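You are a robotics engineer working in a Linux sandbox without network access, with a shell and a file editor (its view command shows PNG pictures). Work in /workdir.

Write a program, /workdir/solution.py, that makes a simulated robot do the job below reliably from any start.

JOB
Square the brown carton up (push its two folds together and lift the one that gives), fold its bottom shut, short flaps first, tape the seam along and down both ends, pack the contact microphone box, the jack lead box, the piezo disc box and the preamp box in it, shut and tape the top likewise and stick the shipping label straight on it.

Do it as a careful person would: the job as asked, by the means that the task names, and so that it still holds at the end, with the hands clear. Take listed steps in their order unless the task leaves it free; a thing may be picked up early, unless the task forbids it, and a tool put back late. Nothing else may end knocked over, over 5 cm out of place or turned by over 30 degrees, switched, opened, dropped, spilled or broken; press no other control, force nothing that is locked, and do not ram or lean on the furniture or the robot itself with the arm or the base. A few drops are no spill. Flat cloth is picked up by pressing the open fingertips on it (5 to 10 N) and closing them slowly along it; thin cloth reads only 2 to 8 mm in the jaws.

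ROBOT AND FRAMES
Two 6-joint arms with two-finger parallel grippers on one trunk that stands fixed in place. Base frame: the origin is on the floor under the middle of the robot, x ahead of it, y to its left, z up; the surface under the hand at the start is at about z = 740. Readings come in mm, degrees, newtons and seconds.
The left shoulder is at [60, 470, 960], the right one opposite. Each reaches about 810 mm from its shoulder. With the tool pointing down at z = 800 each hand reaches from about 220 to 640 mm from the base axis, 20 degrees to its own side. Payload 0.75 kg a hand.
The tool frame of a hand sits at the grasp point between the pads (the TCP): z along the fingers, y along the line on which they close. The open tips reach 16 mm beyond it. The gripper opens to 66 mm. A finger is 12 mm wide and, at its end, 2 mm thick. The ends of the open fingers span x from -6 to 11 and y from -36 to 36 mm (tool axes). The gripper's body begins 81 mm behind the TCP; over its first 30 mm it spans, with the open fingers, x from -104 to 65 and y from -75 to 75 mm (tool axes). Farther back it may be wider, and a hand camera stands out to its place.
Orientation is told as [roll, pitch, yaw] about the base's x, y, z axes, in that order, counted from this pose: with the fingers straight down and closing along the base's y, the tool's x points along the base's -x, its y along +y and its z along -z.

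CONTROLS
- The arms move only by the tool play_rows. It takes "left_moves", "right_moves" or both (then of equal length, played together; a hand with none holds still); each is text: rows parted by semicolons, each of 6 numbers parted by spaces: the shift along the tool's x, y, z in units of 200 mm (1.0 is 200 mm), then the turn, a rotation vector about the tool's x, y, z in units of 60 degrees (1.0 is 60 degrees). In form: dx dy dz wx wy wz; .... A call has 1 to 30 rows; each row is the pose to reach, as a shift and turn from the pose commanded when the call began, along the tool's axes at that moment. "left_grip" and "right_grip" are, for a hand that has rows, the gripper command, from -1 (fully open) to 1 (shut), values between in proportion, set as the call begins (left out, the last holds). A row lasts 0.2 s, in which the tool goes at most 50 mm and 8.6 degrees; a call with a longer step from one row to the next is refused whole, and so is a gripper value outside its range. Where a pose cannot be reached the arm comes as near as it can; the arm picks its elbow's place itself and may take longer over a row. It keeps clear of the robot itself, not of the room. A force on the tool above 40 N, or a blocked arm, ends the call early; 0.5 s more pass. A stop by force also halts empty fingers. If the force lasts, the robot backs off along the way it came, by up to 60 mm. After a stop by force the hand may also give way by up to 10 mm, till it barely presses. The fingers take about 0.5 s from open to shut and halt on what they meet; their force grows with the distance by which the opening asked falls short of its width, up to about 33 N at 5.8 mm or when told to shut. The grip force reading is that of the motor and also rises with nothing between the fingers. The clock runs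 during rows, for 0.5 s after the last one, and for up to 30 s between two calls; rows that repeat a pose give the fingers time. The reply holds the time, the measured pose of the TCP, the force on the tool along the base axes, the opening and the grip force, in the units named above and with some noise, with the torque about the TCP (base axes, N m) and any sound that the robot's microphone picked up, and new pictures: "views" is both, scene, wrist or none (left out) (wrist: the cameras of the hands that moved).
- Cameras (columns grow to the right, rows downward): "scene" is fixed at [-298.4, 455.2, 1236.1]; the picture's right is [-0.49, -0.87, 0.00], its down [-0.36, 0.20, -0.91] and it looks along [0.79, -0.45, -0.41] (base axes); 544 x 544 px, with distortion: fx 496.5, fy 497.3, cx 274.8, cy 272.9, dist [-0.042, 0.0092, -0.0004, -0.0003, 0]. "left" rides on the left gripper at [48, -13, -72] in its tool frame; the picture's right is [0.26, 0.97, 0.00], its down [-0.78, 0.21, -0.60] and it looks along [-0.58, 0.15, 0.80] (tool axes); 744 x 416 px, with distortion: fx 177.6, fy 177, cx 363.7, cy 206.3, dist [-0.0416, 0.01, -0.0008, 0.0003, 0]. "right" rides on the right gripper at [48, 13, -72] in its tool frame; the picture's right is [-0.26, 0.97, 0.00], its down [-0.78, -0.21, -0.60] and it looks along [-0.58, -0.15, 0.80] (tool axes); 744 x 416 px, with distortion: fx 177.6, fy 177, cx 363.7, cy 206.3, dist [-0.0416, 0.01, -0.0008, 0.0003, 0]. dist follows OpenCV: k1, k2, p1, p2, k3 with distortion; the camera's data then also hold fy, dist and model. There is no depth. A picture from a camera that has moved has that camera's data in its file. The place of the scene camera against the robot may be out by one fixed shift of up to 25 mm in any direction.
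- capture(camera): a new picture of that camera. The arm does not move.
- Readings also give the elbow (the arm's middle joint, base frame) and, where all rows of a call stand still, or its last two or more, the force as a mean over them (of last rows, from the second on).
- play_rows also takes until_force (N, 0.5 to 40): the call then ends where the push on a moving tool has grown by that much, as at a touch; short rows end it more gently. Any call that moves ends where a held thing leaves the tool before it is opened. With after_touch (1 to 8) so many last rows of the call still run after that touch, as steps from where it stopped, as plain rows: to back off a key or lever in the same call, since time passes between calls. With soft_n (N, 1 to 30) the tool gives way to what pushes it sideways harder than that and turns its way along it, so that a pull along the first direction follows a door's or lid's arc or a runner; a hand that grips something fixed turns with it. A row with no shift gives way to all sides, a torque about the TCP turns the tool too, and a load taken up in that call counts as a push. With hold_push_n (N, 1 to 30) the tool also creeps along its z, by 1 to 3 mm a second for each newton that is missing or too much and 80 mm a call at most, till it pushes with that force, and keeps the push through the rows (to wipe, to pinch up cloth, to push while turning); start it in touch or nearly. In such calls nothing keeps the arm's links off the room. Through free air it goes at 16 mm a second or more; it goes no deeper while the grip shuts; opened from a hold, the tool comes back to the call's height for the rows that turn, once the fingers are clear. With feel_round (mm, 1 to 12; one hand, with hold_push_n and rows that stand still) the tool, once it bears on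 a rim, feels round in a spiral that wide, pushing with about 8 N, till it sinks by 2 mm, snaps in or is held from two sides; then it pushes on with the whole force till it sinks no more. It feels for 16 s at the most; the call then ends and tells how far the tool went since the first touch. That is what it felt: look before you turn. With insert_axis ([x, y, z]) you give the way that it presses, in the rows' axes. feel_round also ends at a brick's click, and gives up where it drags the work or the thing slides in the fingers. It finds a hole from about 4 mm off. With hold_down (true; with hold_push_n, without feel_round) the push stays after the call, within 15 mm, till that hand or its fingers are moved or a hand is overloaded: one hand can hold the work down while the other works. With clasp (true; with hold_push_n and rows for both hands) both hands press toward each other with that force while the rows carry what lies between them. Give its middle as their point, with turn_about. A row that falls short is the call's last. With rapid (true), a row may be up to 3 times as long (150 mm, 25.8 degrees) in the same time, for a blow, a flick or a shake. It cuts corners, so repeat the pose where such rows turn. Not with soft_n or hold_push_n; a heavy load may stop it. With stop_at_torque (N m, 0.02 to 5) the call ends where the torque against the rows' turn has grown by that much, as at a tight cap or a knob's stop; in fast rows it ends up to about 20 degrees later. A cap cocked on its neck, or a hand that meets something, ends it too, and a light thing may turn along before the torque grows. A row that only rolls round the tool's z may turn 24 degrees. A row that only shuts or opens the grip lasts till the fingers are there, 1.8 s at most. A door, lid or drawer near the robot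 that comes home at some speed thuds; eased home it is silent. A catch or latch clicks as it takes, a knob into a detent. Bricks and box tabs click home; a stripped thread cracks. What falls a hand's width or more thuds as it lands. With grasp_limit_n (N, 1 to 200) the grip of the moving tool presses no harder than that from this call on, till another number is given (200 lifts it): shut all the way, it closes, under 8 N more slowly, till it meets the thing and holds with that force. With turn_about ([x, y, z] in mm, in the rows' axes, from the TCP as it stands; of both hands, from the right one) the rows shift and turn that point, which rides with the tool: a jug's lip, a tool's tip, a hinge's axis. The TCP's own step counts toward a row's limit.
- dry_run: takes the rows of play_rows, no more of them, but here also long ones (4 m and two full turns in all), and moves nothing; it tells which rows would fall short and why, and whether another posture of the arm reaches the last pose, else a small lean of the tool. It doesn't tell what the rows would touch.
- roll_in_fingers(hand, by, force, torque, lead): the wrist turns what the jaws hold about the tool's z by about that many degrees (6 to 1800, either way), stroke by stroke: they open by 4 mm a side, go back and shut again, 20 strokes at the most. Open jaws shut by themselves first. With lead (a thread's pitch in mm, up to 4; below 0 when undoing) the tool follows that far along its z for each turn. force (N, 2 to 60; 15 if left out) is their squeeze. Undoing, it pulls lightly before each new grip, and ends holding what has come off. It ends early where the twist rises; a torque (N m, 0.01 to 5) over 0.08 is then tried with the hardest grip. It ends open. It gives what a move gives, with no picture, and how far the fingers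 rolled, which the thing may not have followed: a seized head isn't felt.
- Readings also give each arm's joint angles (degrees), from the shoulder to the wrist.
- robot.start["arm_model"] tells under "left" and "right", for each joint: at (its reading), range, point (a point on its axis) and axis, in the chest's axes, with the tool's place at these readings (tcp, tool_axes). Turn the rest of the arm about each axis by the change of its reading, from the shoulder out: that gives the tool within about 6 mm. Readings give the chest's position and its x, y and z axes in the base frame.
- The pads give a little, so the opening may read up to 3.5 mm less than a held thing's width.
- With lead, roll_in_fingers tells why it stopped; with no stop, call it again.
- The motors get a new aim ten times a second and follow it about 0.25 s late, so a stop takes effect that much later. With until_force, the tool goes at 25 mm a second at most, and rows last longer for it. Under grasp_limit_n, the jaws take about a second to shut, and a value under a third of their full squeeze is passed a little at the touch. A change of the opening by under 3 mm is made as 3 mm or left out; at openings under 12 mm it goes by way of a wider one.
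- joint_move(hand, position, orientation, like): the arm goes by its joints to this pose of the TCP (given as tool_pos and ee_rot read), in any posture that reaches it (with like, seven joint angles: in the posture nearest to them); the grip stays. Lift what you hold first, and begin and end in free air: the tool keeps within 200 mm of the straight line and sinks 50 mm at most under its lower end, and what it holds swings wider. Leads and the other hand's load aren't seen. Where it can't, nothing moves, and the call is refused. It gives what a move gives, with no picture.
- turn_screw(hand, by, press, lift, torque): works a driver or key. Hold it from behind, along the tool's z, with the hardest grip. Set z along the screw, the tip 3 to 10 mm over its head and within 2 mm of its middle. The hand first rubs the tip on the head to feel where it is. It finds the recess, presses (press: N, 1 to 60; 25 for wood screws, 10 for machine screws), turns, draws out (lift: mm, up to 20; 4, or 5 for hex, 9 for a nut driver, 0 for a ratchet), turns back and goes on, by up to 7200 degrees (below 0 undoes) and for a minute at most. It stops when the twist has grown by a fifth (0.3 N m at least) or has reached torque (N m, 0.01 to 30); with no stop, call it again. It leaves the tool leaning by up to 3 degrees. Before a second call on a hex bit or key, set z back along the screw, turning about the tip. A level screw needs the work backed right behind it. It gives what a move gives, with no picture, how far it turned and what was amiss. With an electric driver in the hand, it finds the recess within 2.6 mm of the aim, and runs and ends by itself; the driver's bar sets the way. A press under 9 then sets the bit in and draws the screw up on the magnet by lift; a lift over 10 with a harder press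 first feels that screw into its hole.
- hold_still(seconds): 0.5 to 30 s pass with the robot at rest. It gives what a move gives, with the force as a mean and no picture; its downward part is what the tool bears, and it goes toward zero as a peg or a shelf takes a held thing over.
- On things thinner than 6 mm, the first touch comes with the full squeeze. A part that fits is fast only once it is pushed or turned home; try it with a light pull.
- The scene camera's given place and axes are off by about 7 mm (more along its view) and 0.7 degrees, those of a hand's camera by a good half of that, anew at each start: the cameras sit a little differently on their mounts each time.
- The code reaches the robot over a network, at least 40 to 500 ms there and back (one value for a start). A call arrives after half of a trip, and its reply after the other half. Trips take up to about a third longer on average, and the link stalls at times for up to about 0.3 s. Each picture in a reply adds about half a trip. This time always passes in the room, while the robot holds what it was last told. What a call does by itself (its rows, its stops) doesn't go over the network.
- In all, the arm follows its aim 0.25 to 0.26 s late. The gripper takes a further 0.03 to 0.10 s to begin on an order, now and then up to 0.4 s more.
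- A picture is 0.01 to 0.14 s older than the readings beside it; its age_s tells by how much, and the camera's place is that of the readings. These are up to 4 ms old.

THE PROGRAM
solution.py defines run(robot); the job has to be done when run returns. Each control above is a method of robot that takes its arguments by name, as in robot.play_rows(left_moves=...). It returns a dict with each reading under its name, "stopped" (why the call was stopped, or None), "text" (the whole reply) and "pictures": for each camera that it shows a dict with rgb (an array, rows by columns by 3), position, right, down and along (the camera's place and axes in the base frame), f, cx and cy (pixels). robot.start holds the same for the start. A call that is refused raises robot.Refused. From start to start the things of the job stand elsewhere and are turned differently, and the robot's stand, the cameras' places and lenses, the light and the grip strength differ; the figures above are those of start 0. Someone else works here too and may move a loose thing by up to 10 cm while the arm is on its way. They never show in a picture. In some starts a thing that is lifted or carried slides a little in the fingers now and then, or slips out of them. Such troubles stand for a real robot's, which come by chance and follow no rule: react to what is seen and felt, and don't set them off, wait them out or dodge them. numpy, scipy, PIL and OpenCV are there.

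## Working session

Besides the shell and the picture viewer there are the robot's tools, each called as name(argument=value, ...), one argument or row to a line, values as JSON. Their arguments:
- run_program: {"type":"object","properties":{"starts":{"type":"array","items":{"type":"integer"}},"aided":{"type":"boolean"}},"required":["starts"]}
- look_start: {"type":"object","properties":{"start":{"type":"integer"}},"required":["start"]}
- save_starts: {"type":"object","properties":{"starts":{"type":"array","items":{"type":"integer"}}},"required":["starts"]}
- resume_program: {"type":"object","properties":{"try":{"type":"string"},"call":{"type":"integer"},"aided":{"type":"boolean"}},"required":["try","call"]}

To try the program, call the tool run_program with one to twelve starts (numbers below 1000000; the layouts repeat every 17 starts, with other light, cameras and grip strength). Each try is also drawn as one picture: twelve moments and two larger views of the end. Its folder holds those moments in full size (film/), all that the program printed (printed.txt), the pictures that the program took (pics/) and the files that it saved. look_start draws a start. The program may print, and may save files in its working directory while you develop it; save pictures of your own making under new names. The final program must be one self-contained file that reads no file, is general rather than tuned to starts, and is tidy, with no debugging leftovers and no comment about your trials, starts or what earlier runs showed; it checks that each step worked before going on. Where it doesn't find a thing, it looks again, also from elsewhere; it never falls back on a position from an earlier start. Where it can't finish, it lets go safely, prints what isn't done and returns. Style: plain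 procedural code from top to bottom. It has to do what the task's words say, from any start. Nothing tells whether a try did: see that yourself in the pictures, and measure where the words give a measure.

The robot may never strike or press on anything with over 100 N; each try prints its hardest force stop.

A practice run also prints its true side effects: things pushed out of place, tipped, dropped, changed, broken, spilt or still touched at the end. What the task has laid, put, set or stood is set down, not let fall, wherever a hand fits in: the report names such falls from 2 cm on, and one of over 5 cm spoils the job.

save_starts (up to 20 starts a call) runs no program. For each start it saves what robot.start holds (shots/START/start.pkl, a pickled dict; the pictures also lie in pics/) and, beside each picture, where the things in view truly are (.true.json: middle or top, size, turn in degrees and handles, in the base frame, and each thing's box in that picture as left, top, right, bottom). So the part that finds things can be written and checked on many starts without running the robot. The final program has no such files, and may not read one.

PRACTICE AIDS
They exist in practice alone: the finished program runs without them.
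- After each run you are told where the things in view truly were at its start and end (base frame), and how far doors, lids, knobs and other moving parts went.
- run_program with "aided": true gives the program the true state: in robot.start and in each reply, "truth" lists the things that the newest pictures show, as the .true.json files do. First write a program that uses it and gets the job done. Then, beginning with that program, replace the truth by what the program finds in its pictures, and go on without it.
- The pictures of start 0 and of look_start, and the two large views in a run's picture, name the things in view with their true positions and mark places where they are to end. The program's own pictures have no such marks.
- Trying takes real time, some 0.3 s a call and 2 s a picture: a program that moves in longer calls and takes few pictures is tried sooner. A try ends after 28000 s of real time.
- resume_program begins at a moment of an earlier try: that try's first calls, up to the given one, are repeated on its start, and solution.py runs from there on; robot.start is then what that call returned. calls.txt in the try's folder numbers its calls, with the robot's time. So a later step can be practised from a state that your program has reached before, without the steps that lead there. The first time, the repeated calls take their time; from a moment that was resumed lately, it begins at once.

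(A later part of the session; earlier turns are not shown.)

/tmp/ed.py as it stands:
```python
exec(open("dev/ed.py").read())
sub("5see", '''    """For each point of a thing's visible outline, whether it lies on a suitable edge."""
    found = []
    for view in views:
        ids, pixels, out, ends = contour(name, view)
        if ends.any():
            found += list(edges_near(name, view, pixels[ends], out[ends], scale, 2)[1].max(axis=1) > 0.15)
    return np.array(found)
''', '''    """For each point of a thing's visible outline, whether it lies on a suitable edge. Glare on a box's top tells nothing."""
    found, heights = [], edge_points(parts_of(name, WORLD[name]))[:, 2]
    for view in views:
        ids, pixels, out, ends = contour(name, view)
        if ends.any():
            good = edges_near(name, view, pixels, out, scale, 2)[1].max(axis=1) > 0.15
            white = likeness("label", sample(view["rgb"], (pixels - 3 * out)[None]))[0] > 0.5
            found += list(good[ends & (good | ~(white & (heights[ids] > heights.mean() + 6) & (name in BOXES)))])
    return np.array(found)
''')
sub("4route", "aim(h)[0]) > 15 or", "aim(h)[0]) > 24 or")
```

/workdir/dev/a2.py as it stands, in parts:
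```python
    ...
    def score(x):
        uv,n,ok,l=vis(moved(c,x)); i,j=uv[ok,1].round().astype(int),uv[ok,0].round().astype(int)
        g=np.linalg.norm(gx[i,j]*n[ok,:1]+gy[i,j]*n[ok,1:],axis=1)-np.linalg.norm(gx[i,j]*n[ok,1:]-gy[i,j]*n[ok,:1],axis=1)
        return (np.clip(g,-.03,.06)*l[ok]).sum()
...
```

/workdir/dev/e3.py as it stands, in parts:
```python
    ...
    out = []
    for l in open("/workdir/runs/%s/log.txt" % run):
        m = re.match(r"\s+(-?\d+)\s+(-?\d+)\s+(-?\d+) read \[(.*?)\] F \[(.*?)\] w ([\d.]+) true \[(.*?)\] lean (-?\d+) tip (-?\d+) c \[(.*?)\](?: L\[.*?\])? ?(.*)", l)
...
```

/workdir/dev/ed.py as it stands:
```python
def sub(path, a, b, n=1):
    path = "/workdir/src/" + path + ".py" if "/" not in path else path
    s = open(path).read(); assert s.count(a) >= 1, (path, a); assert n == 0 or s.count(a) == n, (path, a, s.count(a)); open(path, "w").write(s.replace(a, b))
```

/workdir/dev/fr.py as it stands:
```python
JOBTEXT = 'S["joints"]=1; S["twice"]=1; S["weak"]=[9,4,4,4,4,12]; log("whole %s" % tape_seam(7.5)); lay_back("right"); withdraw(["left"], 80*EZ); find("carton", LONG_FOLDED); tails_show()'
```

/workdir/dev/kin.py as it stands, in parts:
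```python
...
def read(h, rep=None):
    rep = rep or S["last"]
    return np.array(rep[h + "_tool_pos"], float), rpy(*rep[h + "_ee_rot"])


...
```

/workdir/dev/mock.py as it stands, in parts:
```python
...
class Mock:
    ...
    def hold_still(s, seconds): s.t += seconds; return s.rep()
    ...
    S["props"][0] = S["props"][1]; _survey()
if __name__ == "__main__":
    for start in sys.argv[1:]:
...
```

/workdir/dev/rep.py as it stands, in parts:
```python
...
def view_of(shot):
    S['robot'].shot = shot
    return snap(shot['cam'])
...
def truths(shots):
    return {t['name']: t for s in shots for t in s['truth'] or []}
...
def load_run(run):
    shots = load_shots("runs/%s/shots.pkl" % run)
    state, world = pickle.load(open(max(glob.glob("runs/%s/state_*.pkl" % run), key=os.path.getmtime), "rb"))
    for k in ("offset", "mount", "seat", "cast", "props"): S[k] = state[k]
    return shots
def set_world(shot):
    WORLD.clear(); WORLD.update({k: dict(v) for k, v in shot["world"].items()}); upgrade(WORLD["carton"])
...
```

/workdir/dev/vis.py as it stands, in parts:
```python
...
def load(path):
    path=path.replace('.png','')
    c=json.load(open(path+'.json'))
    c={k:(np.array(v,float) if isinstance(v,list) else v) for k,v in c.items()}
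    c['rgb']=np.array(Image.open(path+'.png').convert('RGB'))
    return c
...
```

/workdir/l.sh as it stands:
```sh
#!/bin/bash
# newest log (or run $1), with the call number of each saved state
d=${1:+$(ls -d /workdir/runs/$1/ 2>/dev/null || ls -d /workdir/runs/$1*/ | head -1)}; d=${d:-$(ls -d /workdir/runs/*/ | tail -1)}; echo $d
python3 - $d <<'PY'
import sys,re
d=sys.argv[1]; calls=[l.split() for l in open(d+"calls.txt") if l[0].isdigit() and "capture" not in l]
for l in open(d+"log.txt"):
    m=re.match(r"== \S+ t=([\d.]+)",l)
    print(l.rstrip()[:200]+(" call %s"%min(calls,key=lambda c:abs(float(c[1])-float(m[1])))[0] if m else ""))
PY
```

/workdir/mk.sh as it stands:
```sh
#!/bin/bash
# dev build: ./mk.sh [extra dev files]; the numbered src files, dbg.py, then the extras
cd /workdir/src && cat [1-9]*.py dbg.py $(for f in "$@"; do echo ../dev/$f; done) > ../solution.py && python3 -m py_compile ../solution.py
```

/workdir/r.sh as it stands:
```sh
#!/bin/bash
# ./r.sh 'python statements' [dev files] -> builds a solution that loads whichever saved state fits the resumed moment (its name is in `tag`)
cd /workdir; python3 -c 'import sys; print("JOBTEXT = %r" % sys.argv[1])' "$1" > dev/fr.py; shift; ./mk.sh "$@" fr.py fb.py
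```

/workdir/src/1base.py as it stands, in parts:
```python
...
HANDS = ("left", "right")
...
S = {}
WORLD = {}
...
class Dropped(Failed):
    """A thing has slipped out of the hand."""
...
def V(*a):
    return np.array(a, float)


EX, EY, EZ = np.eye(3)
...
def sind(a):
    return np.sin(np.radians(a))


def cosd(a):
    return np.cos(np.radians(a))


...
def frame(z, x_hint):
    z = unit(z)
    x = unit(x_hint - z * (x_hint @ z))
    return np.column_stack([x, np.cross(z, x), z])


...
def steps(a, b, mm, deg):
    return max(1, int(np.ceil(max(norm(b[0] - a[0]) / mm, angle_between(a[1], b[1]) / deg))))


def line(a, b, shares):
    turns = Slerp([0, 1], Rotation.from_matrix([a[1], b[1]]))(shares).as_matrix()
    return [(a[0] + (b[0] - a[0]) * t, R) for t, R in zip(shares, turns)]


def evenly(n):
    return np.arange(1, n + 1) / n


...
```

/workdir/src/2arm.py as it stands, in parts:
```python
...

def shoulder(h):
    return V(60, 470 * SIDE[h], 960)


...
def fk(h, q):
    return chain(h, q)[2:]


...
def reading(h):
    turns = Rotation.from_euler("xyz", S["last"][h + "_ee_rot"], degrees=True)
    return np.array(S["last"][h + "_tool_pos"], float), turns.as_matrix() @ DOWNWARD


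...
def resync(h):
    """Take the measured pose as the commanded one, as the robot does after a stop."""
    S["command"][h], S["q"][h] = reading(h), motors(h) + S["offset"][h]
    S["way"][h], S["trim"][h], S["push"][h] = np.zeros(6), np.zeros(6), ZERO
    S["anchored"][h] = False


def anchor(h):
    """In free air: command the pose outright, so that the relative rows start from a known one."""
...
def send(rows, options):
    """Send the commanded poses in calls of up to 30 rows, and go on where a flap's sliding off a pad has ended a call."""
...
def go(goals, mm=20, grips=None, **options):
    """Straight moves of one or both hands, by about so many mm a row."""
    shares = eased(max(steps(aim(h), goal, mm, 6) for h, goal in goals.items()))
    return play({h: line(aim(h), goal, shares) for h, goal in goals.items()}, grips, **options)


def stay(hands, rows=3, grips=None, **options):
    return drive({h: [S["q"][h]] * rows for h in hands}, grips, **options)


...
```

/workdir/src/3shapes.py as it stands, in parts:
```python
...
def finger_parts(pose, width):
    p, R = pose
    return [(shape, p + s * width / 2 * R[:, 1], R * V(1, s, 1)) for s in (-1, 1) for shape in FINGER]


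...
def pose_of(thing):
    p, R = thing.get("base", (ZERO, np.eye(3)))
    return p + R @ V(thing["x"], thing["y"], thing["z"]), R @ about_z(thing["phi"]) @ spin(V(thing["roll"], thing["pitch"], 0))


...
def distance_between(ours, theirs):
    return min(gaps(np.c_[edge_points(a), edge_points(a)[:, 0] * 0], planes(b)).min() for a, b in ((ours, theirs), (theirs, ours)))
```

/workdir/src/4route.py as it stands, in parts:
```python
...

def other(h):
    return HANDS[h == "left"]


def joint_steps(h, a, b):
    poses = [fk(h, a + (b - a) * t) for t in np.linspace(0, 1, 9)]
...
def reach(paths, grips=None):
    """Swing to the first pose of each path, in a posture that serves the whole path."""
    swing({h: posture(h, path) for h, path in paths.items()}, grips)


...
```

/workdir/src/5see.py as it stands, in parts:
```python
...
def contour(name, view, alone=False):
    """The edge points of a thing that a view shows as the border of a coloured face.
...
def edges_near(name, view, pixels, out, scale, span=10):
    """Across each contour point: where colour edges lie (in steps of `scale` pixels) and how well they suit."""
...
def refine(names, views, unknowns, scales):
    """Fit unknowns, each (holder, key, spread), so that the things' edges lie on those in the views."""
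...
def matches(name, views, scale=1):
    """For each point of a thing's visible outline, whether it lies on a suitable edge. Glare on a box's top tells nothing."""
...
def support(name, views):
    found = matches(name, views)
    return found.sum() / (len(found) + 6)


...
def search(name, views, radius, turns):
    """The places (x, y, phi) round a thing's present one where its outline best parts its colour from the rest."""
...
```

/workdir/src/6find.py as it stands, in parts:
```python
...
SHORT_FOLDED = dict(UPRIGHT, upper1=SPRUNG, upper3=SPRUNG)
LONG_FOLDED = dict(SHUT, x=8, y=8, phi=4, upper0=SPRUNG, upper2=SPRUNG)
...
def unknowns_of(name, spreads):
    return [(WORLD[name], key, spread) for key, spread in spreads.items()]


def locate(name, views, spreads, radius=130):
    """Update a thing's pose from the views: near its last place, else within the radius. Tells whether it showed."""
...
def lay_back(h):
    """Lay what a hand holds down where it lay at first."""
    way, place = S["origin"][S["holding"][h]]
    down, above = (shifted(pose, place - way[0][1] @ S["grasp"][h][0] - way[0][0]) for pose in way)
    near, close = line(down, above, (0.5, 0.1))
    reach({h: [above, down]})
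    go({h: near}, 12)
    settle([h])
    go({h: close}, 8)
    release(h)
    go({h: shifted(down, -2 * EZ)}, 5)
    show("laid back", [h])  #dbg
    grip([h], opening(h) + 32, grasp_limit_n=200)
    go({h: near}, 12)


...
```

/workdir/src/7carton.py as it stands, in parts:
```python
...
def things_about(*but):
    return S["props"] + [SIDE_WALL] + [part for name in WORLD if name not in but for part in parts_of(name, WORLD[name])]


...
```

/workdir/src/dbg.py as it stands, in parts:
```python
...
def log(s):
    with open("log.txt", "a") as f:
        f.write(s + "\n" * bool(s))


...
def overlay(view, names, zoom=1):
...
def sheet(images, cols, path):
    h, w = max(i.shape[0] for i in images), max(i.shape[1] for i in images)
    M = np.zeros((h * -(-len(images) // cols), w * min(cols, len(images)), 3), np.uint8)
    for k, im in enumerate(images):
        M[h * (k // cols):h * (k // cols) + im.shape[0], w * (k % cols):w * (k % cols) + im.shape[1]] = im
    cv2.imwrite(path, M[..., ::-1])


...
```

```bash
cd /workdir && sed -n 155,195p runs/099_start45/calls.txt | cut -c1-200; python3 - <<'E'
exec(open("dev/rep.py").read())
shots=load_run("099_start45")
for i in range(58,92):
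    s=shots[i]; print(i+1,s['cam'],s['t'],fk("left",s['motors']['left']+S['offset']['left'])[0], s['motors']['left'])
E
```

```text
155 350.5 s play_rows
156 352.1 s play_rows
157 353.4 s play_rows
158 356.0 s play_rows
159 356.2 s capture
160 356.6 s capture
161 360.3 s play_rows
162 360.6 s capture
163 360.9 s capture
164 365.1 s play_rows
165 369.0 s play_rows
166 370.1 s play_rows
167 371.2 s play_rows
168 371.5 s capture
169 371.9 s capture
170 374.4 s play_rows
171 375.6 s play_rows
172 376.7 s play_rows
173 377.9 s play_rows
174 379.6 s play_rows
175 383.8 s play_rows
176 385.1 s play_rows
177 386.1 s joint_move
178 390.2 s play_rows
179 394.0 s play_rows
180 394.2 s capture
181 394.6 s capture
182 400.4 s play_rows
183 405.5 s play_rows
184 405.8 s capture
185 406.1 s capture
186 408.6 s play_rows
187 409.8 s play_rows
188 410.9 s play_rows
189 412.4 s play_rows
190 416.5 s play_rows
191 416.7 s capture
192 417.1 s capture
193 418.2 s capture
194 419.4 s joint_move
195 424.7 s play_rows
59 right 356.0 [355.9 -21.7 932. ] [ 65.5  25.7  87.6 -31.9  34.9  48.6]
60 scene 356.0 [355.9 -21.7 932. ] [ 65.5  25.7  87.6 -31.9  34.9  48.6]
61 right 360.3 [355.7 -21.7 931.9] [ 65.5  25.7  87.6 -31.8  34.9  48.5]
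62 scene 360.3 [355.7 -21.7 931.9] [ 65.5  25.7  87.6 -31.8  34.9  48.5]
63 right 371.2 [355.9 -21.8 932.4] [ 65.5  25.7  87.5 -31.8  35.   48.5]
64 scene 371.2 [355.9 -21.8 932.4] [ 65.5  25.7  87.5 -31.8  35.   48.5]
65 right 394.0 [356.  -22.7 936.5] [ 65.6  25.4  87.4 -32.2  35.   48.7]
66 scene 394.0 [356.  -22.7 936.5] [ 65.6  25.4  87.4 -32.2  35.   48.7]
67 right 405.5 [356.  -23.1 937.6] [ 65.6  25.3  87.4 -32.2  34.9  48.7]
68 scene 405.5 [356.  -23.1 937.6] [ 65.6  25.3  87.4 -32.2  34.9  48.7]
69 right 416.5 [356.3 -24.2 940. ] [ 65.7  25.2  87.3 -32.8  34.8  49. ]
70 scene 416.5 [356.3 -24.2 940. ] [ 65.7  25.2  87.3 -32.8  34.8  49. ]
71 scene 416.5 [356.3 -24.2 940. ] [ 65.7  25.2  87.3 -32.8  34.8  49. ]
72 right 436.5 [356.5 -25.  942.9] [ 65.7  25.   87.2 -32.8  34.7  49. ]
73 scene 436.5 [356.5 -25.  942.9] [ 65.7  25.   87.2 -32.8  34.7  49. ]
74 scene 441.6 [356.9 -24.2 942.4] [ 65.6  25.   87.2 -32.5  34.8  48.6]
75 right 473.1 [353.2 -24.3 936.7] [ 66.   25.4  87.4 -32.6  35.1  48.7]
76 scene 473.1 [353.2 -24.3 936.7] [ 66.   25.4  87.4 -32.6  35.1  48.7]
77 right 514.1 [354.4 -26.7 943.9] [ 66.   25.   87.  -32.8  34.9  49. ]
78 scene 514.1 [354.4 -26.7 943.9] [ 66.   25.   87.  -32.8  34.9  49. ]
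79 right 521.7 [354.4 -26.7 944.9] [ 66.   24.9  87.  -32.8  34.9  49. ]
80 scene 521.7 [354.4 -26.7 944.9] [ 66.   24.9  87.  -32.8  34.9  49. ]
81 right 530.8 [354.4 -26.7 944.9] [ 66.   24.9  87.  -32.8  34.9  49. ]
82 scene 530.8 [354.4 -26.7 944.9] [ 66.   24.9  87.  -32.8  34.9  49. ]
83 scene 530.8 [354.4 -26.7 944.9] [ 66.   24.9  87.  -32.8  34.9  49. ]
84 right 546.7 [354.4 -26.8 945.9] [ 66.   24.8  87.  -32.8  34.9  49. ]
85 scene 546.7 [354.4 -26.8 945.9] [ 66.   24.8  87.  -32.8  34.9  49. ]
86 scene 550.6 [354.5 -27.  946.2] [ 66.   24.8  87.  -32.9  34.8  49.1]
87 right 585.2 [352.5 -26.  939.3] [ 66.1  25.3  87.1 -32.3  35.2  48.7]
88 scene 585.2 [352.5 -26.  939.3] [ 66.1  25.3  87.1 -32.3  35.2  48.7]
89 scene 604.7 [406.5  17.  931.3] [  37.1   36.4   78.2   63.1   63.2 -101.5]
90 scene 612.2 [406.4  18.9 931.1] [  36.9   36.4   78.2   62.9   63.7 -102. ]
91 scene 621.0 [406.7  18.7 930.3] [  36.9   36.5   78.2   63.    63.6 -101.9]
92 left 677.6 [ 347.1   27.9 1068.8] [ 56.3  33.9  38.5   3.2 100.8  -1.3]
```

```bash
cd /workdir && cat dev/fb.py dev/fa.py; cat > dev/t_reset.py <<'E'
def t_reset():
    def L(tag):
        r = S["robot"].hold_still(seconds=2); S["last"] = r
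        log("%s left %s F %s | right %s F %s" % (tag, r["left_tool_pos"], r["left_ft_force"], r["right_tool_pos"], r["right_ft_force"]))
    L("start"); L("again")
    anchor("right"); L("after joint_move"); L("again")
    anchor("right"); L("after joint_move 2")
    R = frame(-EZ, -EX)
    reach({"right": [(V(300, -260, 820), R), (V(300, -260, 700), R)]}); L("swung")
    ok = go({"right": (V(300, -260, 735), R)}, 8, until_force=12); log("%s %s" % (ok, S["last"]["text"][:900])); L("after until"); L("again")
    go({"right": (V(300, -260, 790), R)}, 8)
    ok = go({"right": (V(300, -260, 700), R)}, 5); log("%s %s" % (ok, S["last"]["text"][:900])); L("after force"); L("again")
    go({"right": (V(300, -260, 820), R)}, 8); L("end")
E
./r.sh 't_reset()' t_reset.py
```

```text
def run(robot):
    def job():
        tag = load_any(robot)
        exec(JOBTEXT)
    guarded(job)
_run = run
def run(robot):
    guarded(lambda: _run(robot))
```

resume_program(
  try="099_start45",
  call=158,
  aided=true,
)

```text
start 45: the program ran to its end; ended at 406 s after 18 calls; force stops 1, the hardest at 51 N; side effects: pk carton back bottom is still touched; pk carton front bottom is still touched; picture: runs/101_start45/film.png
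truly, at the start (base frame, mm): brown carton middle [425.0, -15.0, 742.0], turned -90.0 degrees; contact microphone box middle [569.0, 289.0, 767.0], turned 34.0 degrees; brown carton inside top [382.0, -15.0, 818.0], turned -90.0 degrees; jack lead box middle [399.0, 316.0, 765.0], turned -99.0 degrees; piezo disc box middle [532.0, 163.0, 763.0], turned 10.0 degrees; preamp box middle [399.0, 230.0, 766.0], turned -67.0 degrees; shipping label middle [428.0, -527.0, 815.0], turned -97.0 degrees; brown carton back bottom flap middle [338.0, -165.0, 751.0], turned to 0.0 degrees (shut 90.0, open 0.0); brown carton front bottom flap middle [338.0, -15.0, 742.0], turned to 0.0 degrees (shut 90.0, open 0.0); brown carton back wall middle [425.0, -165.0, 751.0], turned to 178.0 degrees (shut 90.0, open 0.0); brown carton left bottom flap middle [342.0, 15.0, 748.0], turned to 0.0 degrees (shut 90.0, open 0.0); order board middle [452.0, 248.0, 744.0], turned -81.0 degrees; brown carton left wall middle [425.0, 15.0, 748.0], turned to 2.0 degrees (shut 90.0, open 0.0); brown carton back top flap middle [511.0, -165.0, 751.0], turned to 0.0 degrees (shut 90.0, open 0.0); brown carton front top flap middle [511.0, -15.0, 742.0], turned to 0.0 degrees (shut 90.0, open 0.0); brown carton left top flap middle [507.0, 15.0, 748.0], turned to 0.0 degrees (shut 90.0, open 0.0)
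truly, at the end (base frame, mm): brown carton middle [334.0, -109.0, 864.0], turned -36.0 degrees; contact microphone box middle [569.0, 289.0, 767.0], turned 34.0 degrees; brown carton inside top [379.0, -47.0, 906.0], turned -36.0 degrees; jack lead box middle [399.0, 316.0, 765.0], turned -99.0 degrees; piezo disc box middle [532.0, 163.0, 763.0], turned 10.0 degrees; preamp box middle [399.0, 230.0, 766.0], turned -67.0 degrees; shipping label middle [428.0, -527.0, 815.0], turned -97.0 degrees; brown carton left bottom flap middle [322.0, -4.0, 907.0], turned to 92.4 degrees (shut 90.0, open 0.0); brown carton back bottom flap middle [397.0, -12.0, 918.0], turned to 80.8 degrees (shut 90.0, open 0.0); brown carton front bottom flap middle [356.0, -79.0, 918.0], turned to 81.4 degrees (shut 90.0, open 0.0); brown carton left wall middle [290.0, 17.0, 864.0], turned to 92.3 degrees (shut 90.0, open 0.0); brown carton back wall middle [419.0, 19.0, 864.0], turned to 87.7 degrees (shut 90.0, open 0.0); brown carton right wall middle [463.0, -108.0, 864.0], turned to 92.3 degrees (shut 90.0, open 0.0); brown carton front top flap middle [335.0, -108.0, 778.0], turned to 2.0 degrees (shut 90.0, open 0.0); brown carton left top flap middle [289.0, 18.0, 782.0], turned to -1.3 degrees (shut 90.0, open 0.0); brown carton back top flap middle [418.0, 18.0, 778.0], turned to 1.7 degrees (shut 90.0, open 0.0)
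truly, parts that move: brown carton back bottom flap turns from 90 (shut) to 0 (open) degrees: 0 at the start, -22.9 to 90.4 on the way, 80.8 at the end; brown carton front bottom flap turns from 90 (shut) to 0 (open) degrees: 0 at the start, -1.5 to 90.4 on the way, 81.4 at the end; brown carton back wall turns from 90 (shut) to 0 (open) degrees: 178 at the start, 45 to 178 on the way, 87.7 at the end; brown carton left bottom flap turns from 90 (shut) to 0 (open) degrees: 0 at the start, 0 to 153.6 on the way, 92.4 at the end; brown carton left wall turns from 90 (shut) to 0 (open) degrees: 2 at the start, 2 to 135 on the way, 92.3 at the end; brown carton back top flap turns from 90 (shut) to 0 (open) degrees: 0 at the start, -1.3 to 3.2 on the way, 1.7 at the end; brown carton front top flap turns from 90 (shut) to 0 (open) degrees: 0 at the start, 0 to 5.1 on the way, 2 at the end; brown carton left top flap turns from 90 (shut) to 0 (open) degrees: 0 at the start, -1.8 to 0 on the way, -1.3 at the end
```

```bash
cd /workdir && cut -c1-400 runs/101_start45/log.txt
```

```text
loaded 099_start45/state_shut.pkl 0.03
start left [352.1, -24.8, 932.2] F [2.1, -1.7, 11.4] | right [309.4, -168.0, 970.1] F [3.5, 3.6, -1.7]
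again left [352.1, -24.8, 932.2] F [2.0, -1.8, 11.3] | right [309.1, -168.2, 970.0] F [3.6, 3.0, -2.2]
after joint_move left [352.1, -24.7, 932.2] F [3.5, -2.8, 11.3] | right [308.6, -168.9, 968.4] F [-0.5, -0.5, 2.2]
again left [352.1, -24.7, 932.2] F [1.5, -2.8, 11.2] | right [308.2, -169.2, 967.9] F [-0.4, -0.6, 1.7]
after joint_move 2 left [352.1, -24.7, 932.2] F [2.0, -2.0, 11.7] | right [307.7, -169.3, 966.3] F [0.2, -0.8, 2.4]
swung left [352.1, -24.6, 932.1] F [1.9, -1.9, 11.7] | right [297.8, -264.3, 819.8] F [-2.7, -4.2, 2.5]
   !! 384.6 stopped in row 11 (right hand): the force on the tool changed by as much as was asked; the commanded pose now lies on the row's li
False time_s: 384.6
left_tool_pos: [351.8, -25.0, 933.5]
left_ee_rot: [1.0, -39.8, -38.7]
left_ft_force: [-1.4, -0.1, 4.8]
left_wrist_torque: [0.17, 0.11, 0.09]
left_grip_width: 66.0
left_gripper_force: 0.8
left_joint angles: [65.6, 25.6, 0.0, 87.5, -32.2, 35.1, 48.6]
left_elbow: [136.1, 302.8, 1205.0]
right_tool_pos: [296.2, -263.4, 755.9]
right_ee_rot: [-2.0, -0.9, 3.2]
right_ft_force: [0.6, 1.2, 0.7]
right_wrist_torque: [-0.05, 0.06, -0.1]
right_grip_width: 66.0
right_gripper_force: 0.0
right_joint angles: [42.5, 21.9, 0.0, 128.4, -4.1, 30.3, 42.9]
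right_elbow: [182.9, -357.1, 1215.9]
right joints allow a turn about the tool's z of: [130.0, -210.0]
chest position: [-0.1, 0.1, 960.1]
chest axes: [[1.0, 0.0, 0.0002], [0.0, 1.0, -0.0001], [-0.0002, 0.0001, 1.0]]
stopped in row 11 (right hand): the force on the tool changed by as much as was asked; the commanded pose now lies on the row's line,
after until left [351.9, -25.4, 934.5] F [0.4, 0.0, 5.1] | right [296.2, -263.4, 756.0] F [1.3, 0.8, -1.1]
again left [351.9, -25.7, 935.4] F [-1.2, -0.2, 5.3] | right [296.1, -263.4, 756.0] F [1.5, 0.9, 0.0]
   !! 395.2 stopped in row 12 (right hand): the force on the tool passed its limit at 51 N (the readings are from after the stop); the command
False time_s: 395.2
left_tool_pos: [352.3, -26.4, 936.9]
left_ee_rot: [1.1, -40.4, -38.9]
left_ft_force: [-1.4, -0.3, 4.0]
left_wrist_torque: [0.17, 0.12, 0.1]
left_grip_width: 66.0
left_gripper_force: 0.1
left_joint angles: [65.7, 25.4, 0.0, 87.4, -32.7, 34.9, 48.9]
left_elbow: [135.0, 304.0, 1204.9]
right_tool_pos: [298.9, -262.7, 756.0]
right_ee_rot: [-1.4, -1.1, 3.2]
right_ft_force: [1.1, 1.4, 1.6]
right_wrist_torque: [-0.12, 0.13, -0.1]
right_grip_width: 66.0
right_gripper_force: 0.2
right_joint angles: [42.1, 21.9, 0.0, 128.3, -3.5, 29.8, 41.9]
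right_elbow: [184.1, -358.1, 1216.0]
right joints allow a turn about the tool's z of: [130.0, -210.0]
chest position: [0.0, 0.1, 960.1]
chest axes: [[1.0, 0.0, 0.0002], [0.0, 1.0, -0.0001], [-0.0002, 0.0001, 1.0]]
stops so far: 1, the hardest at 51 N
stopped in row 12 (right hand): the force on the tool passed its limit at 51 N (the readings are f
after force left [352.3, -27.0, 937.6] F [-0.2, -0.6, 4.4] | right [298.9, -262.7, 756.0] F [1.9, -0.1, 1.4]
again left [352.5, -27.2, 938.4] F [-1.2, 0.0, 3.6] | right [298.8, -262.7, 756.0] F [1.3, 1.4, 1.2]
end left [352.3, -27.4, 939.3] F [0.4, -0.1, 4.1] | right [299.6, -261.7, 824.1] F [1.5, 0.4, -5.7]
```

```bash
cd /workdir && cp -r src src_bak_ctx12 && cat dev/ed.py && python3 - <<'E'
exec(open("dev/ed.py").read())
sub("2arm", '''        slid = re.search(r"row (\\d+) \\((\\w+) hand\\): the held thing left", reply["text"])
        if slid and not S["holding"][slid[2]]:
            at = part[int(slid[1]) - 1]
            S["command"].update({h: reading(h) for h in rows})
            n = max(steps(reading(h), rows[h][at], 15, 4) for h in rows)
            return send({h: line(reading(h), rows[h][at], evenly(n)) + rows[h][at + 1:] for h in rows}, options)
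        if slid or reply["stopped"] or re.search("measured one|out of reach", reply["text"]):
            for h in rows:
                resync(h)
            if slid:
                raise Dropped("the %s has slipped out of the hand" % S["holding"][slid[2]])
            return False
    return True
''', '''        slid = re.search(r"row (\\d+) \\((\\w+) hand\\): the held thing left", reply["text"])
        if not (slid or reply["stopped"] or re.search("measured one|out of reach", reply["text"])):
            continue
        harmless = slid and not S["holding"][slid[2]]
        for h in rows:
            S["command"][h] = reading(h)
            if not harmless:
                resync(h)
        if (slid or reply["stopped"]) and len(rows) == 1:
            keep_pushing(other(*rows))
        if harmless:
            at = part[int(slid[1]) - 1]
            n = max(steps(S["command"][h], rows[h][at], 15, 4) for h in rows)
            return send({h: line(S["command"][h], rows[h][at], evenly(n)) + rows[h][at + 1:] for h in rows}, options)
        if slid:
            raise Dropped("the %s has slipped out of the hand" % S["holding"][slid[2]])
        return False
    return True


def keep_pushing(h):
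    """A stop of one hand makes the other one slacken too. Give that its push back."""
    if S["push"][h].any():
        S["command"][h] = reading(h)
        stay([h])
    else:
        resync(h)
''')
sub("4route", '''def other(h):
    return HANDS[h == "left"]


''', '')
sub("2arm", '''def shoulder(h):''', '''def other(h):
    return HANDS[h == "left"]


def shoulder(h):''')
E
python3 - <<'E'
exec(open("dev/rep.py").read())
shots=load_run("099_start45")
set_world(shots[108]); views=[view_of(s) for s in shots[106:109]]
print(WORLD["carton"]); c=WORLD["carton"]; last=dict(c)
for tilt in (90,86,94):
    c.update(last,tilt=tilt)
    refine(["carton"],views,unknowns_of("carton",LONG_FOLDED),(5,3,2,1,1))
    print(tilt,{k:round(float(v),1) for k,v in c.items()}, support("carton",views))
    for flap in ("upper0","upper2"):
        keep=c[flap]; out=[]
        for a in range(-80,9,8):
            c[flap]=a; m=matches("carton",views,2); out.append("%d:%d/%d=%.0f"%(a,m.sum(),len(m),np.sum(m-0.7)))
        c[flap]=keep; print(flap," ".join(out))
    if tilt==90: sheet([overlay(v,["carton"]) for v in views],3,"v/a.png")
E
```

```text
def sub(path, a, b, n=1):
    path = "/workdir/src/" + path + ".py" if "/" not in path else path
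    s = open(path).read(); assert s.count(a) >= 1, (path, a); assert n == 0 or s.count(a) == n, (path, a, s.count(a)); open(path, "w").write(s.replace(a, b))
{'x': 379.0, 'y': -36.0, 'z': np.float64(791.7567879338078), 'phi': 140.0, 'theta': np.float64(88.69168327946706), 'tilt': 90, 'upper0': -50, 'upper1': np.float64(-1.701290690703254), 'upper2': -50, 'upper3': np.float64(1.3840374010196907), 'lower0': 90, 'lower1': 90, 'lower2': 90, 'lower3': 90}
90 {'x': 377.5, 'y': -49.2, 'z': 791.8, 'phi': 140.0, 'theta': 90.5, 'tilt': 90.0, 'upper0': -34.1, 'upper1': -1.7, 'upper2': -44.2, 'upper3': 1.4, 'lower0': 86.9, 'lower1': 90.0, 'lower2': 87.5, 'lower3': 90.0} 0.5381679389312977
upper0 -80:176/277=-18 -72:188/275=-4 -64:189/274=-3 -56:185/274=-7 -48:166/268=-22 -40:171/257=-9 -32:171/255=-7 -24:168/255=-10 -16:171/253=-6 -8:170/247=-3 0:178/244=7 8:191/266=5
upper2 -80:159/266=-27 -72:160/269=-28 -64:168/259=-13 -56:169/259=-12 -48:172/258=-9 -40:201/279=6 -32:219/288=17 -24:203/290=0 -16:202/283=4 -8:202/278=7 0:203/266=17 8:210/267=23
86 {'x': 374.3, 'y': -52.5, 'z': 791.8, 'phi': 139.0, 'theta': 92.1, 'tilt': 86.0, 'upper0': -44.6, 'upper1': -1.7, 'upper2': -32.7, 'upper3': 1.4, 'lower0': 87.3, 'lower1': 90.0, 'lower2': 88.0, 'lower3': 90.0} 0.383399209486166
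upper0 -80:129/260=-53 -72:133/259=-48 -64:134/260=-48 -56:131/255=-47 -48:132/252=-44 -40:129/241=-40 -32:127/240=-41 -24:128/241=-41 -16:130/239=-37 -8:143/238=-24 0:145/275=-47 8:149/284=-50
upper2 -80:121/254=-57 -72:122/258=-59 -64:126/260=-56 -56:130/252=-46 -48:132/252=-44 -40:133/252=-43 -32:134/247=-39 -24:175/282=-22 -16:183/283=-15 -8:176/275=-16 0:173/261=-10 8:177/263=-7
94 {'x': 378.2, 'y': -48.7, 'z': 791.8, 'phi': 139.2, 'theta': 90.5, 'tilt': 94.0, 'upper0': -58.0, 'upper1': -1.7, 'upper2': -42.4, 'upper3': 1.4, 'lower0': 87.7, 'lower1': 90.0, 'lower2': 89.6, 'lower3': 90.0} 0.7066666666666667
upper0 -80:222/302=11 -72:223/300=13 -64:232/298=23 -56:231/294=25 -48:230/294=24 -40:216/290=13 -32:215/276=22 -24:211/274=19 -16:209/273=18 -8:214/268=26 0:211/261=28 8:229/283=31
upper2 -80:180/279=-15 -72:182/284=-17 -64:191/267=4 -56:192/266=6 -48:223/291=19 -40:237/298=28 -32:220/284=21 -24:218/292=14 -16:219/285=20 -8:227/284=28 0:223/269=35 8:224/270=35
```

View /workdir/v/a.png

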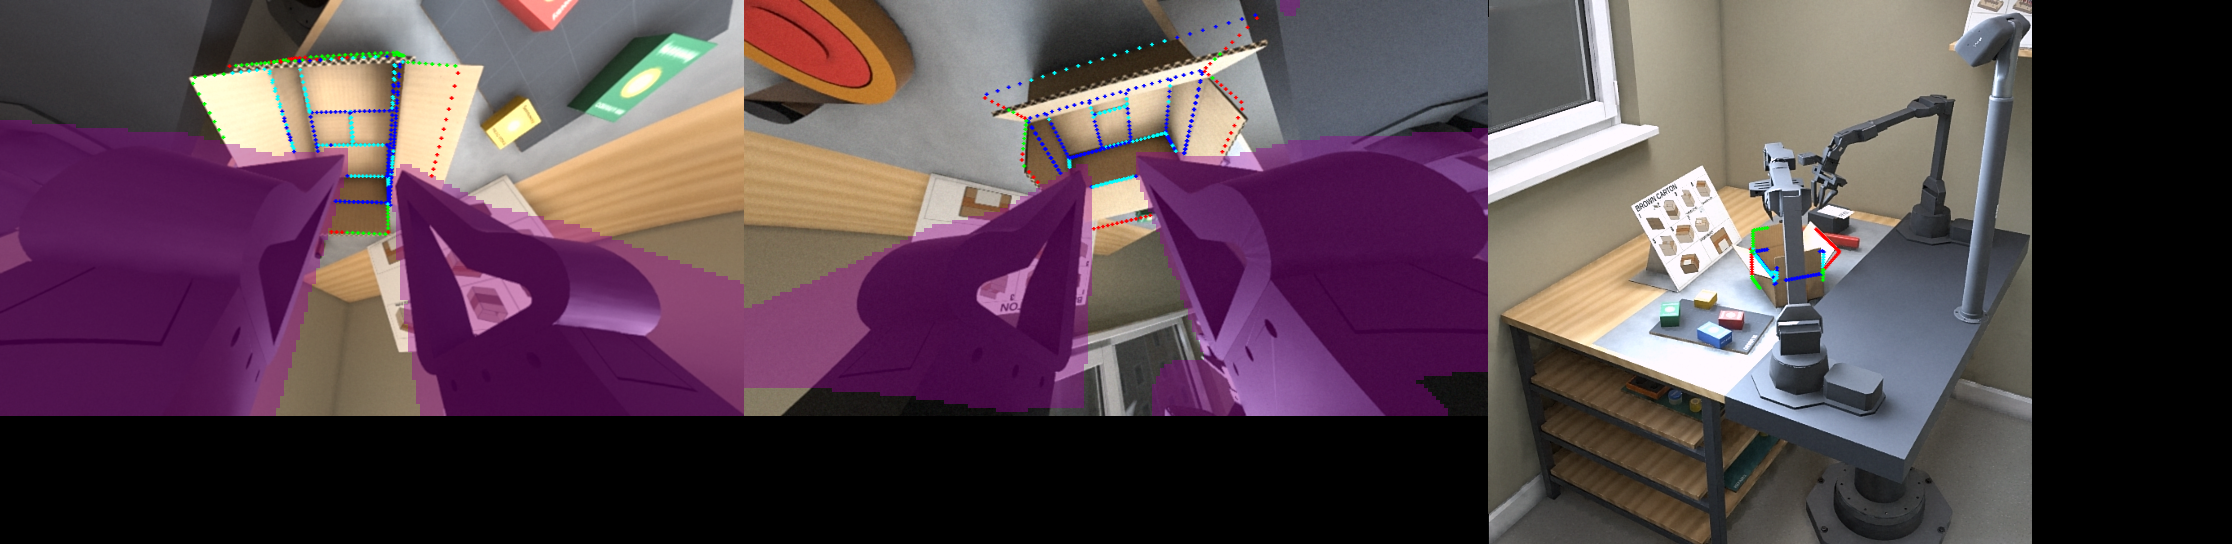

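```bash
cd /workdir && nproc && cat > dev/e_flap.py <<'E'
import sys, multiprocessing as mp
exec(open("dev/rep.py").read())
def fitness(views, scale):
    total = []
    for view in views:
        ids, pixels, out, ends = contour("carton", view)
        if ends.any():
            total += list(edges_near("carton", view, pixels, out, scale, 2)[1].max(axis=1)[ends])
    return np.array(total)
def make(score, bonus):
    def ta(flap, views):
        c, scores = WORLD["carton"], {}
        for angle in (c[flap], *np.arange(min(c[flap], 0) - 8, max(c[flap], 0) + 9, 8)):
            c[flap] = angle
            scores.setdefault(angle, score(fitness(views, 2)) + (0 if scores else bonus))
        c[flap] = max(scores, key=scores.get)
    return ta
VAR = {"old": make(lambda s: np.sum((s > 0.15) - 0.7), 4),
       "soft": make(lambda s: np.sum(np.minimum(s, 0.6) - 0.36), 3),
       "soft2": make(lambda s: np.sum(np.minimum(s, 0.7) - 0.4), 4),
       "soft3": make(lambda s: np.sum(np.minimum(s, 0.6) - 0.3), 3)}
def one(run):
    global try_angles
    shots = load_run(run); out = []
    log_lines = open("runs/%s/log.txt" % run).read().splitlines()
    for i in range(2, len(shots)):
        if [s["cam"] for s in shots[i-2:i+1]] != ["left", "right", "scene"] or "carton" not in shots[i]["world"]: continue
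        c = shots[i]["world"]["carton"]
        k = next((k for k, l in enumerate(log_lines) if l.startswith("  see#%d car" % (i + 1))), None)
        if k is None: continue
        if c["upper0"] == -50: kind, spreads, fl = "spread", LONG_FOLDED, (0, 2)
        elif c["upper1"] == 95: kind, spreads, fl = "short", SHORT_FOLDED, (1, 3)
        elif c["upper0"] == 90 and log_lines[k-1].startswith(("laid back", "long", "     late", "  see#%d car" % (i - 2))): kind, spreads, fl = "long", LONG_FOLDED, (0, 2)
        else: continue
        T = {k.replace("brown carton ", ""): v for k, v in truths(shots[i-2:i+1]).items()}
        end = "top" if c["lower1"] else "bottom"
        names = [("back", "left", "front", "right")[f] + " %s flap" % end for f in fl]
        tr = sorted(T[n]["now"] for n in names if n in T)
        set_world(shots[i]); views = [view_of(s) for s in shots[i-2:i+1]]; res = {}
        for v in VAR:
            set_world(shots[i]); try_angles = VAR[v]
            ok = locate("carton", views, spreads, 0); res[v] = (ok, sorted(WORLD["carton"]["upper%d" % f] for f in fl))
        out.append((run, i + 1, kind, tr, res))
    return out
if __name__ == "__main__":
    runs = [r.split("/")[1] for r in sorted(glob.glob("runs/09[29]_start*/shots.pkl"))]
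    with mp.Pool(8) as p: R = [x for o in p.map(one, runs, 1) for x in o]
    pickle.dump(R, open("v/e_flap.pkl", "wb"))
    for kind in ("spread", "short", "long"):
        print(kind, sum(r[2] == kind for r in R))
    for run, i, kind, tr, res in R:
        err = {v: (max(min(abs(t - a) for a in ang) for t in tr) if tr else 0) for v, (ok, ang) in res.items()}
        if max(err.values()) > 10 or not all(ok for ok, a in res.values()):
            print(run, i, kind, np.round(tr), " ".join("%s %s%s" % (v, np.round(a).astype(int), "" if ok else "!") for v, (ok, a) in res.items()))
E
OMP_NUM_THREADS=1 timeout 560 python3 dev/e_flap.py
```

```text
2
spread 18
short 55
long 52
092_start28 80 long [90. 91.] old [ 78 109] soft [ 78 109] soft2 [ 78 109] soft3 [ 78 109]
099_start35 171 long [90. 90.] old [77 87] soft [77 87] soft2 [77 87] soft3 [ 77 108]
099_start37 74 long [90. 90.] old [74 78] soft [78 84] soft2 [78 84] soft3 [78 84]
099_start45 109 spread [-60. -40.] old [2 8] soft [2 8] soft2 [2 8] soft3 [2 8]
099_start46 72 long [90. 90.] old [75 78] soft [75 91] soft2 [75 91] soft3 [75 91]
```

```bash
cd /workdir && cat > /tmp/t.py <<'E'
__name__="x"
exec(open("dev/e_flap.py").read())
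shots=load_run("099_start45")
for n in (109,115):
  set_world(shots[108]); views=[view_of(s) for s in shots[n-3:n]]
  for v in VAR:
    for tilt,sp in ((90,{}),(94,{}),(90,dict(tilt=2))):
        set_world(shots[108]); try_angles=VAR[v]; c=WORLD["carton"]; c["tilt"]=tilt
        ok=locate("carton",views,dict(LONG_FOLDED,**sp),0)
        print(n,v,tilt,sp,ok,"%.2f"%support("carton",views),[round(c[k]) for k in ("x","y","phi","tilt","upper0","upper2")])
E
python3 /tmp/t.py
```

```text
109 old 90 {} True 0.70 [377, -49, 140, 90, 2, 8]
109 old 94 {} True 0.74 [379, -48, 140, 94, 8, 0]
109 old 90 {'tilt': 2} True 0.73 [378, -49, 139, 93, 6, 3]
109 soft 90 {} True 0.70 [377, -49, 140, 90, 2, 8]
109 soft 94 {} True 0.73 [379, -48, 139, 94, -58, 0]
109 soft 90 {'tilt': 2} True 0.73 [378, -48, 139, 93, -60, 3]
109 soft2 90 {} True 0.70 [377, -49, 140, 90, 2, 8]
109 soft2 94 {} True 0.73 [379, -48, 139, 94, -58, 0]
109 soft2 90 {'tilt': 2} True 0.73 [378, -48, 139, 93, -60, 3]
109 soft3 90 {} True 0.70 [377, -49, 140, 90, 2, 8]
109 soft3 94 {} True 0.73 [379, -48, 139, 94, -58, 0]
109 soft3 90 {'tilt': 2} True 0.69 [378, -49, 139, 93, -59, -41]
115 old 90 {} True 0.67 [375, -49, 138, 90, 4, 9]
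115 old 94 {} True 0.71 [376, -48, 139, 94, 9, 0]
115 old 90 {'tilt': 2} True 0.73 [376, -49, 138, 90, 5, 7]
115 soft 90 {} True 0.70 [377, -49, 138, 90, -65, 8]
115 soft 94 {} True 0.69 [377, -49, 139, 94, 8, -40]
115 soft 90 {'tilt': 2} True 0.73 [376, -49, 138, 90, 5, 7]
115 soft2 90 {} True 0.70 [377, -49, 138, 90, -65, 8]
115 soft2 94 {} True 0.70 [377, -49, 139, 94, -57, -40]
115 soft2 90 {'tilt': 2} True 0.73 [376, -49, 138, 90, 5, 7]
115 soft3 90 {} True 0.70 [377, -49, 138, 90, -65, 8]
115 soft3 94 {} True 0.70 [377, -49, 139, 94, -57, -40]
115 soft3 90 {'tilt': 2} True 0.75 [377, -48, 138, 92, -60, 2]
```

```bash
cd /workdir && for d in runs/09[29]_start*; do n=$(basename $d); ./l.sh $n | grep -B2 -A2 -E "DROPPED|SLID" | cut -c1-150 | sed "s/^/$n /" | grep -v "^.* --$" ; done | head -120
```

```text
099_start40 == taped t=479.1 call 269
099_start40    !! 495.9 stopped in row 2 (right hand): the held thing left the tool; the commanded pose is now the measured one
099_start40   DROPPED gun
099_start40   see#73 gun 0.91* [392,-348,768] phi 28
099_start40 tilt 0 1 slack 11
099_start45 gun t=379.6 | r [402,-386,763] off [-1,0,-1] F [1,-1,3] w 22.1
099_start45    !! 383.8 stopped in row 15 (right hand): the held thing left the tool; the commanded pose is now the measured one
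099_start45   DROPPED gun
099_start45   see#66 gun 0.90* [372,-448,772] phi 9
099_start45 tilt 2 1 slack 13
099_start45 == taped t=480.0 call 242
099_start45    !! 504.0 stopped in row 5 (right hand): the held thing left the tool; the commanded pose is now the measured one
099_start45   DROPPED gun
099_start45   see#78 gun 0.94 [392,-389,772] phi 1
099_start45 tilt 0 -1 slack 15
```

```bash
cd /workdir && grep -h "MOVED" runs/09[29]_start*/log.txt | head -20; cat > /tmp/t.py <<'E'
exec(open("dev/rep.py").read())
for run in [r.split("/")[1] for r in sorted(glob.glob("runs/099_start*/state_s1.pkl"))]:
    state, world = pickle.load(open("runs/%s/state_s1.pkl" % run, "rb")); S.update(state); WORLD.clear(); WORLD.update(world)
    cases=[dict(WORLD["gun"])]
    if run.endswith("40"): cases.append(dict(cases[0],x=392,y=-348,phi=28))
    if run.endswith("45"): cases.append(dict(cases[0],x=372,y=-448,phi=9))
    del WORLD["carton"]
    for g in cases:
        WORLD["gun"]=g; p,R=pose_of(g)
        f=lambda along,w,lean: distance_between(finger_parts((p+R@V(along,0,-7),R@frame(V(sind(lean),0,-cosd(lean)),EX)),w),things_about("gun"))
        print(run,[round(g[k]) for k in ("x","y","phi")],"label",[round(WORLD["label"][k]) for k in ("x","y","phi")],"normal",[round(f(4,w,32)) for w in (54,44,36)],"upright",[round(f(a,40,0)) for a in (0,-20,-40,-60,-80,-95)])
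shots=load_run("099_start40"); T=truths(shots)
print(T["label feeder"],T["shipping label"],T["red tape gun"])
E
python3 /tmp/t.py
```

```text
099_start29 [394, -335, 3] label [449, -484, -13] normal [32, 36, 37] upright [30, 30, 41, 42, 54, 63]
099_start34 [397, -289, 8] label [424, -442, 5] normal [33, 38, 42] upright [42, 42, 42, 42, 42, 43]
099_start35 [432, -339, 11] label [493, -480, -2] normal [25, 29, 33] upright [32, 31, 31, 42, 45, 54]
099_start36 [452, -286, 5] label [499, -433, -9] normal [25, 29, 33] upright [31, 31, 31, 43, 46, 55]
099_start37 [375, -287, 11] label [444, -427, -12] normal [30, 34, 38] upright [27, 34, 37, 43, 51, 61]
099_start40 [392, -273, 9] label [435, -427, 9] normal [40, 45, 49] upright [46, 46, 47, 47, 47, 52]
099_start40 [392, -348, 28] label [435, -427, 9] normal [-16, -14, -13] upright [-14, -14, -10, -7, 3, 16]
099_start44 [403, -390, 10] label [449, -523, 4] normal [20, 25, 28] upright [27, 26, 26, 26, 43, 44]
099_start45 [401, -387, 10] label [431, -524, -7] normal [16, 19, 23] upright [21, 21, 22, 25, 32, 35]
099_start45 [372, -448, 9] label [431, -524, -7] normal [-5, -4, -3] upright [-11, -9, 6, 22, 37, 47]
099_start46 [395, -335, 4] label [450, -482, -12] normal [31, 35, 36] upright [29, 29, 40, 41, 53, 62]
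099_start50 [437, -344, 6] label [456, -484, 11] normal [23, 27, 31] upright [27, 28, 29, 31, 32, 36]
{'name': 'label feeder', 'centre': [462.0, -423.0, 777.0], 'size': [120.0, 118.0, 75.0], 'yaw': -81.0, 'tilt': 0, 'foot_top_z': [740.0, 815.0]} {'name': 'shipping label', 'centre': [437.0, -427.0, 815.0], 'size': [76.0, 114.0, 0.0], 'yaw': -81.0, 'tilt': 0, 'foot_top_z': [814.0, 816.0]} {'name': 'red tape gun', 'centre': [424.0, -311.0, 769.0], 'size': [307.0, 125.0, 58.0], 'yaw': 29.0, 'tilt': 0, 'foot_top_z': [740.0, 798.0], 'handles': [[350.0, -371.0, 769.0]]}
```

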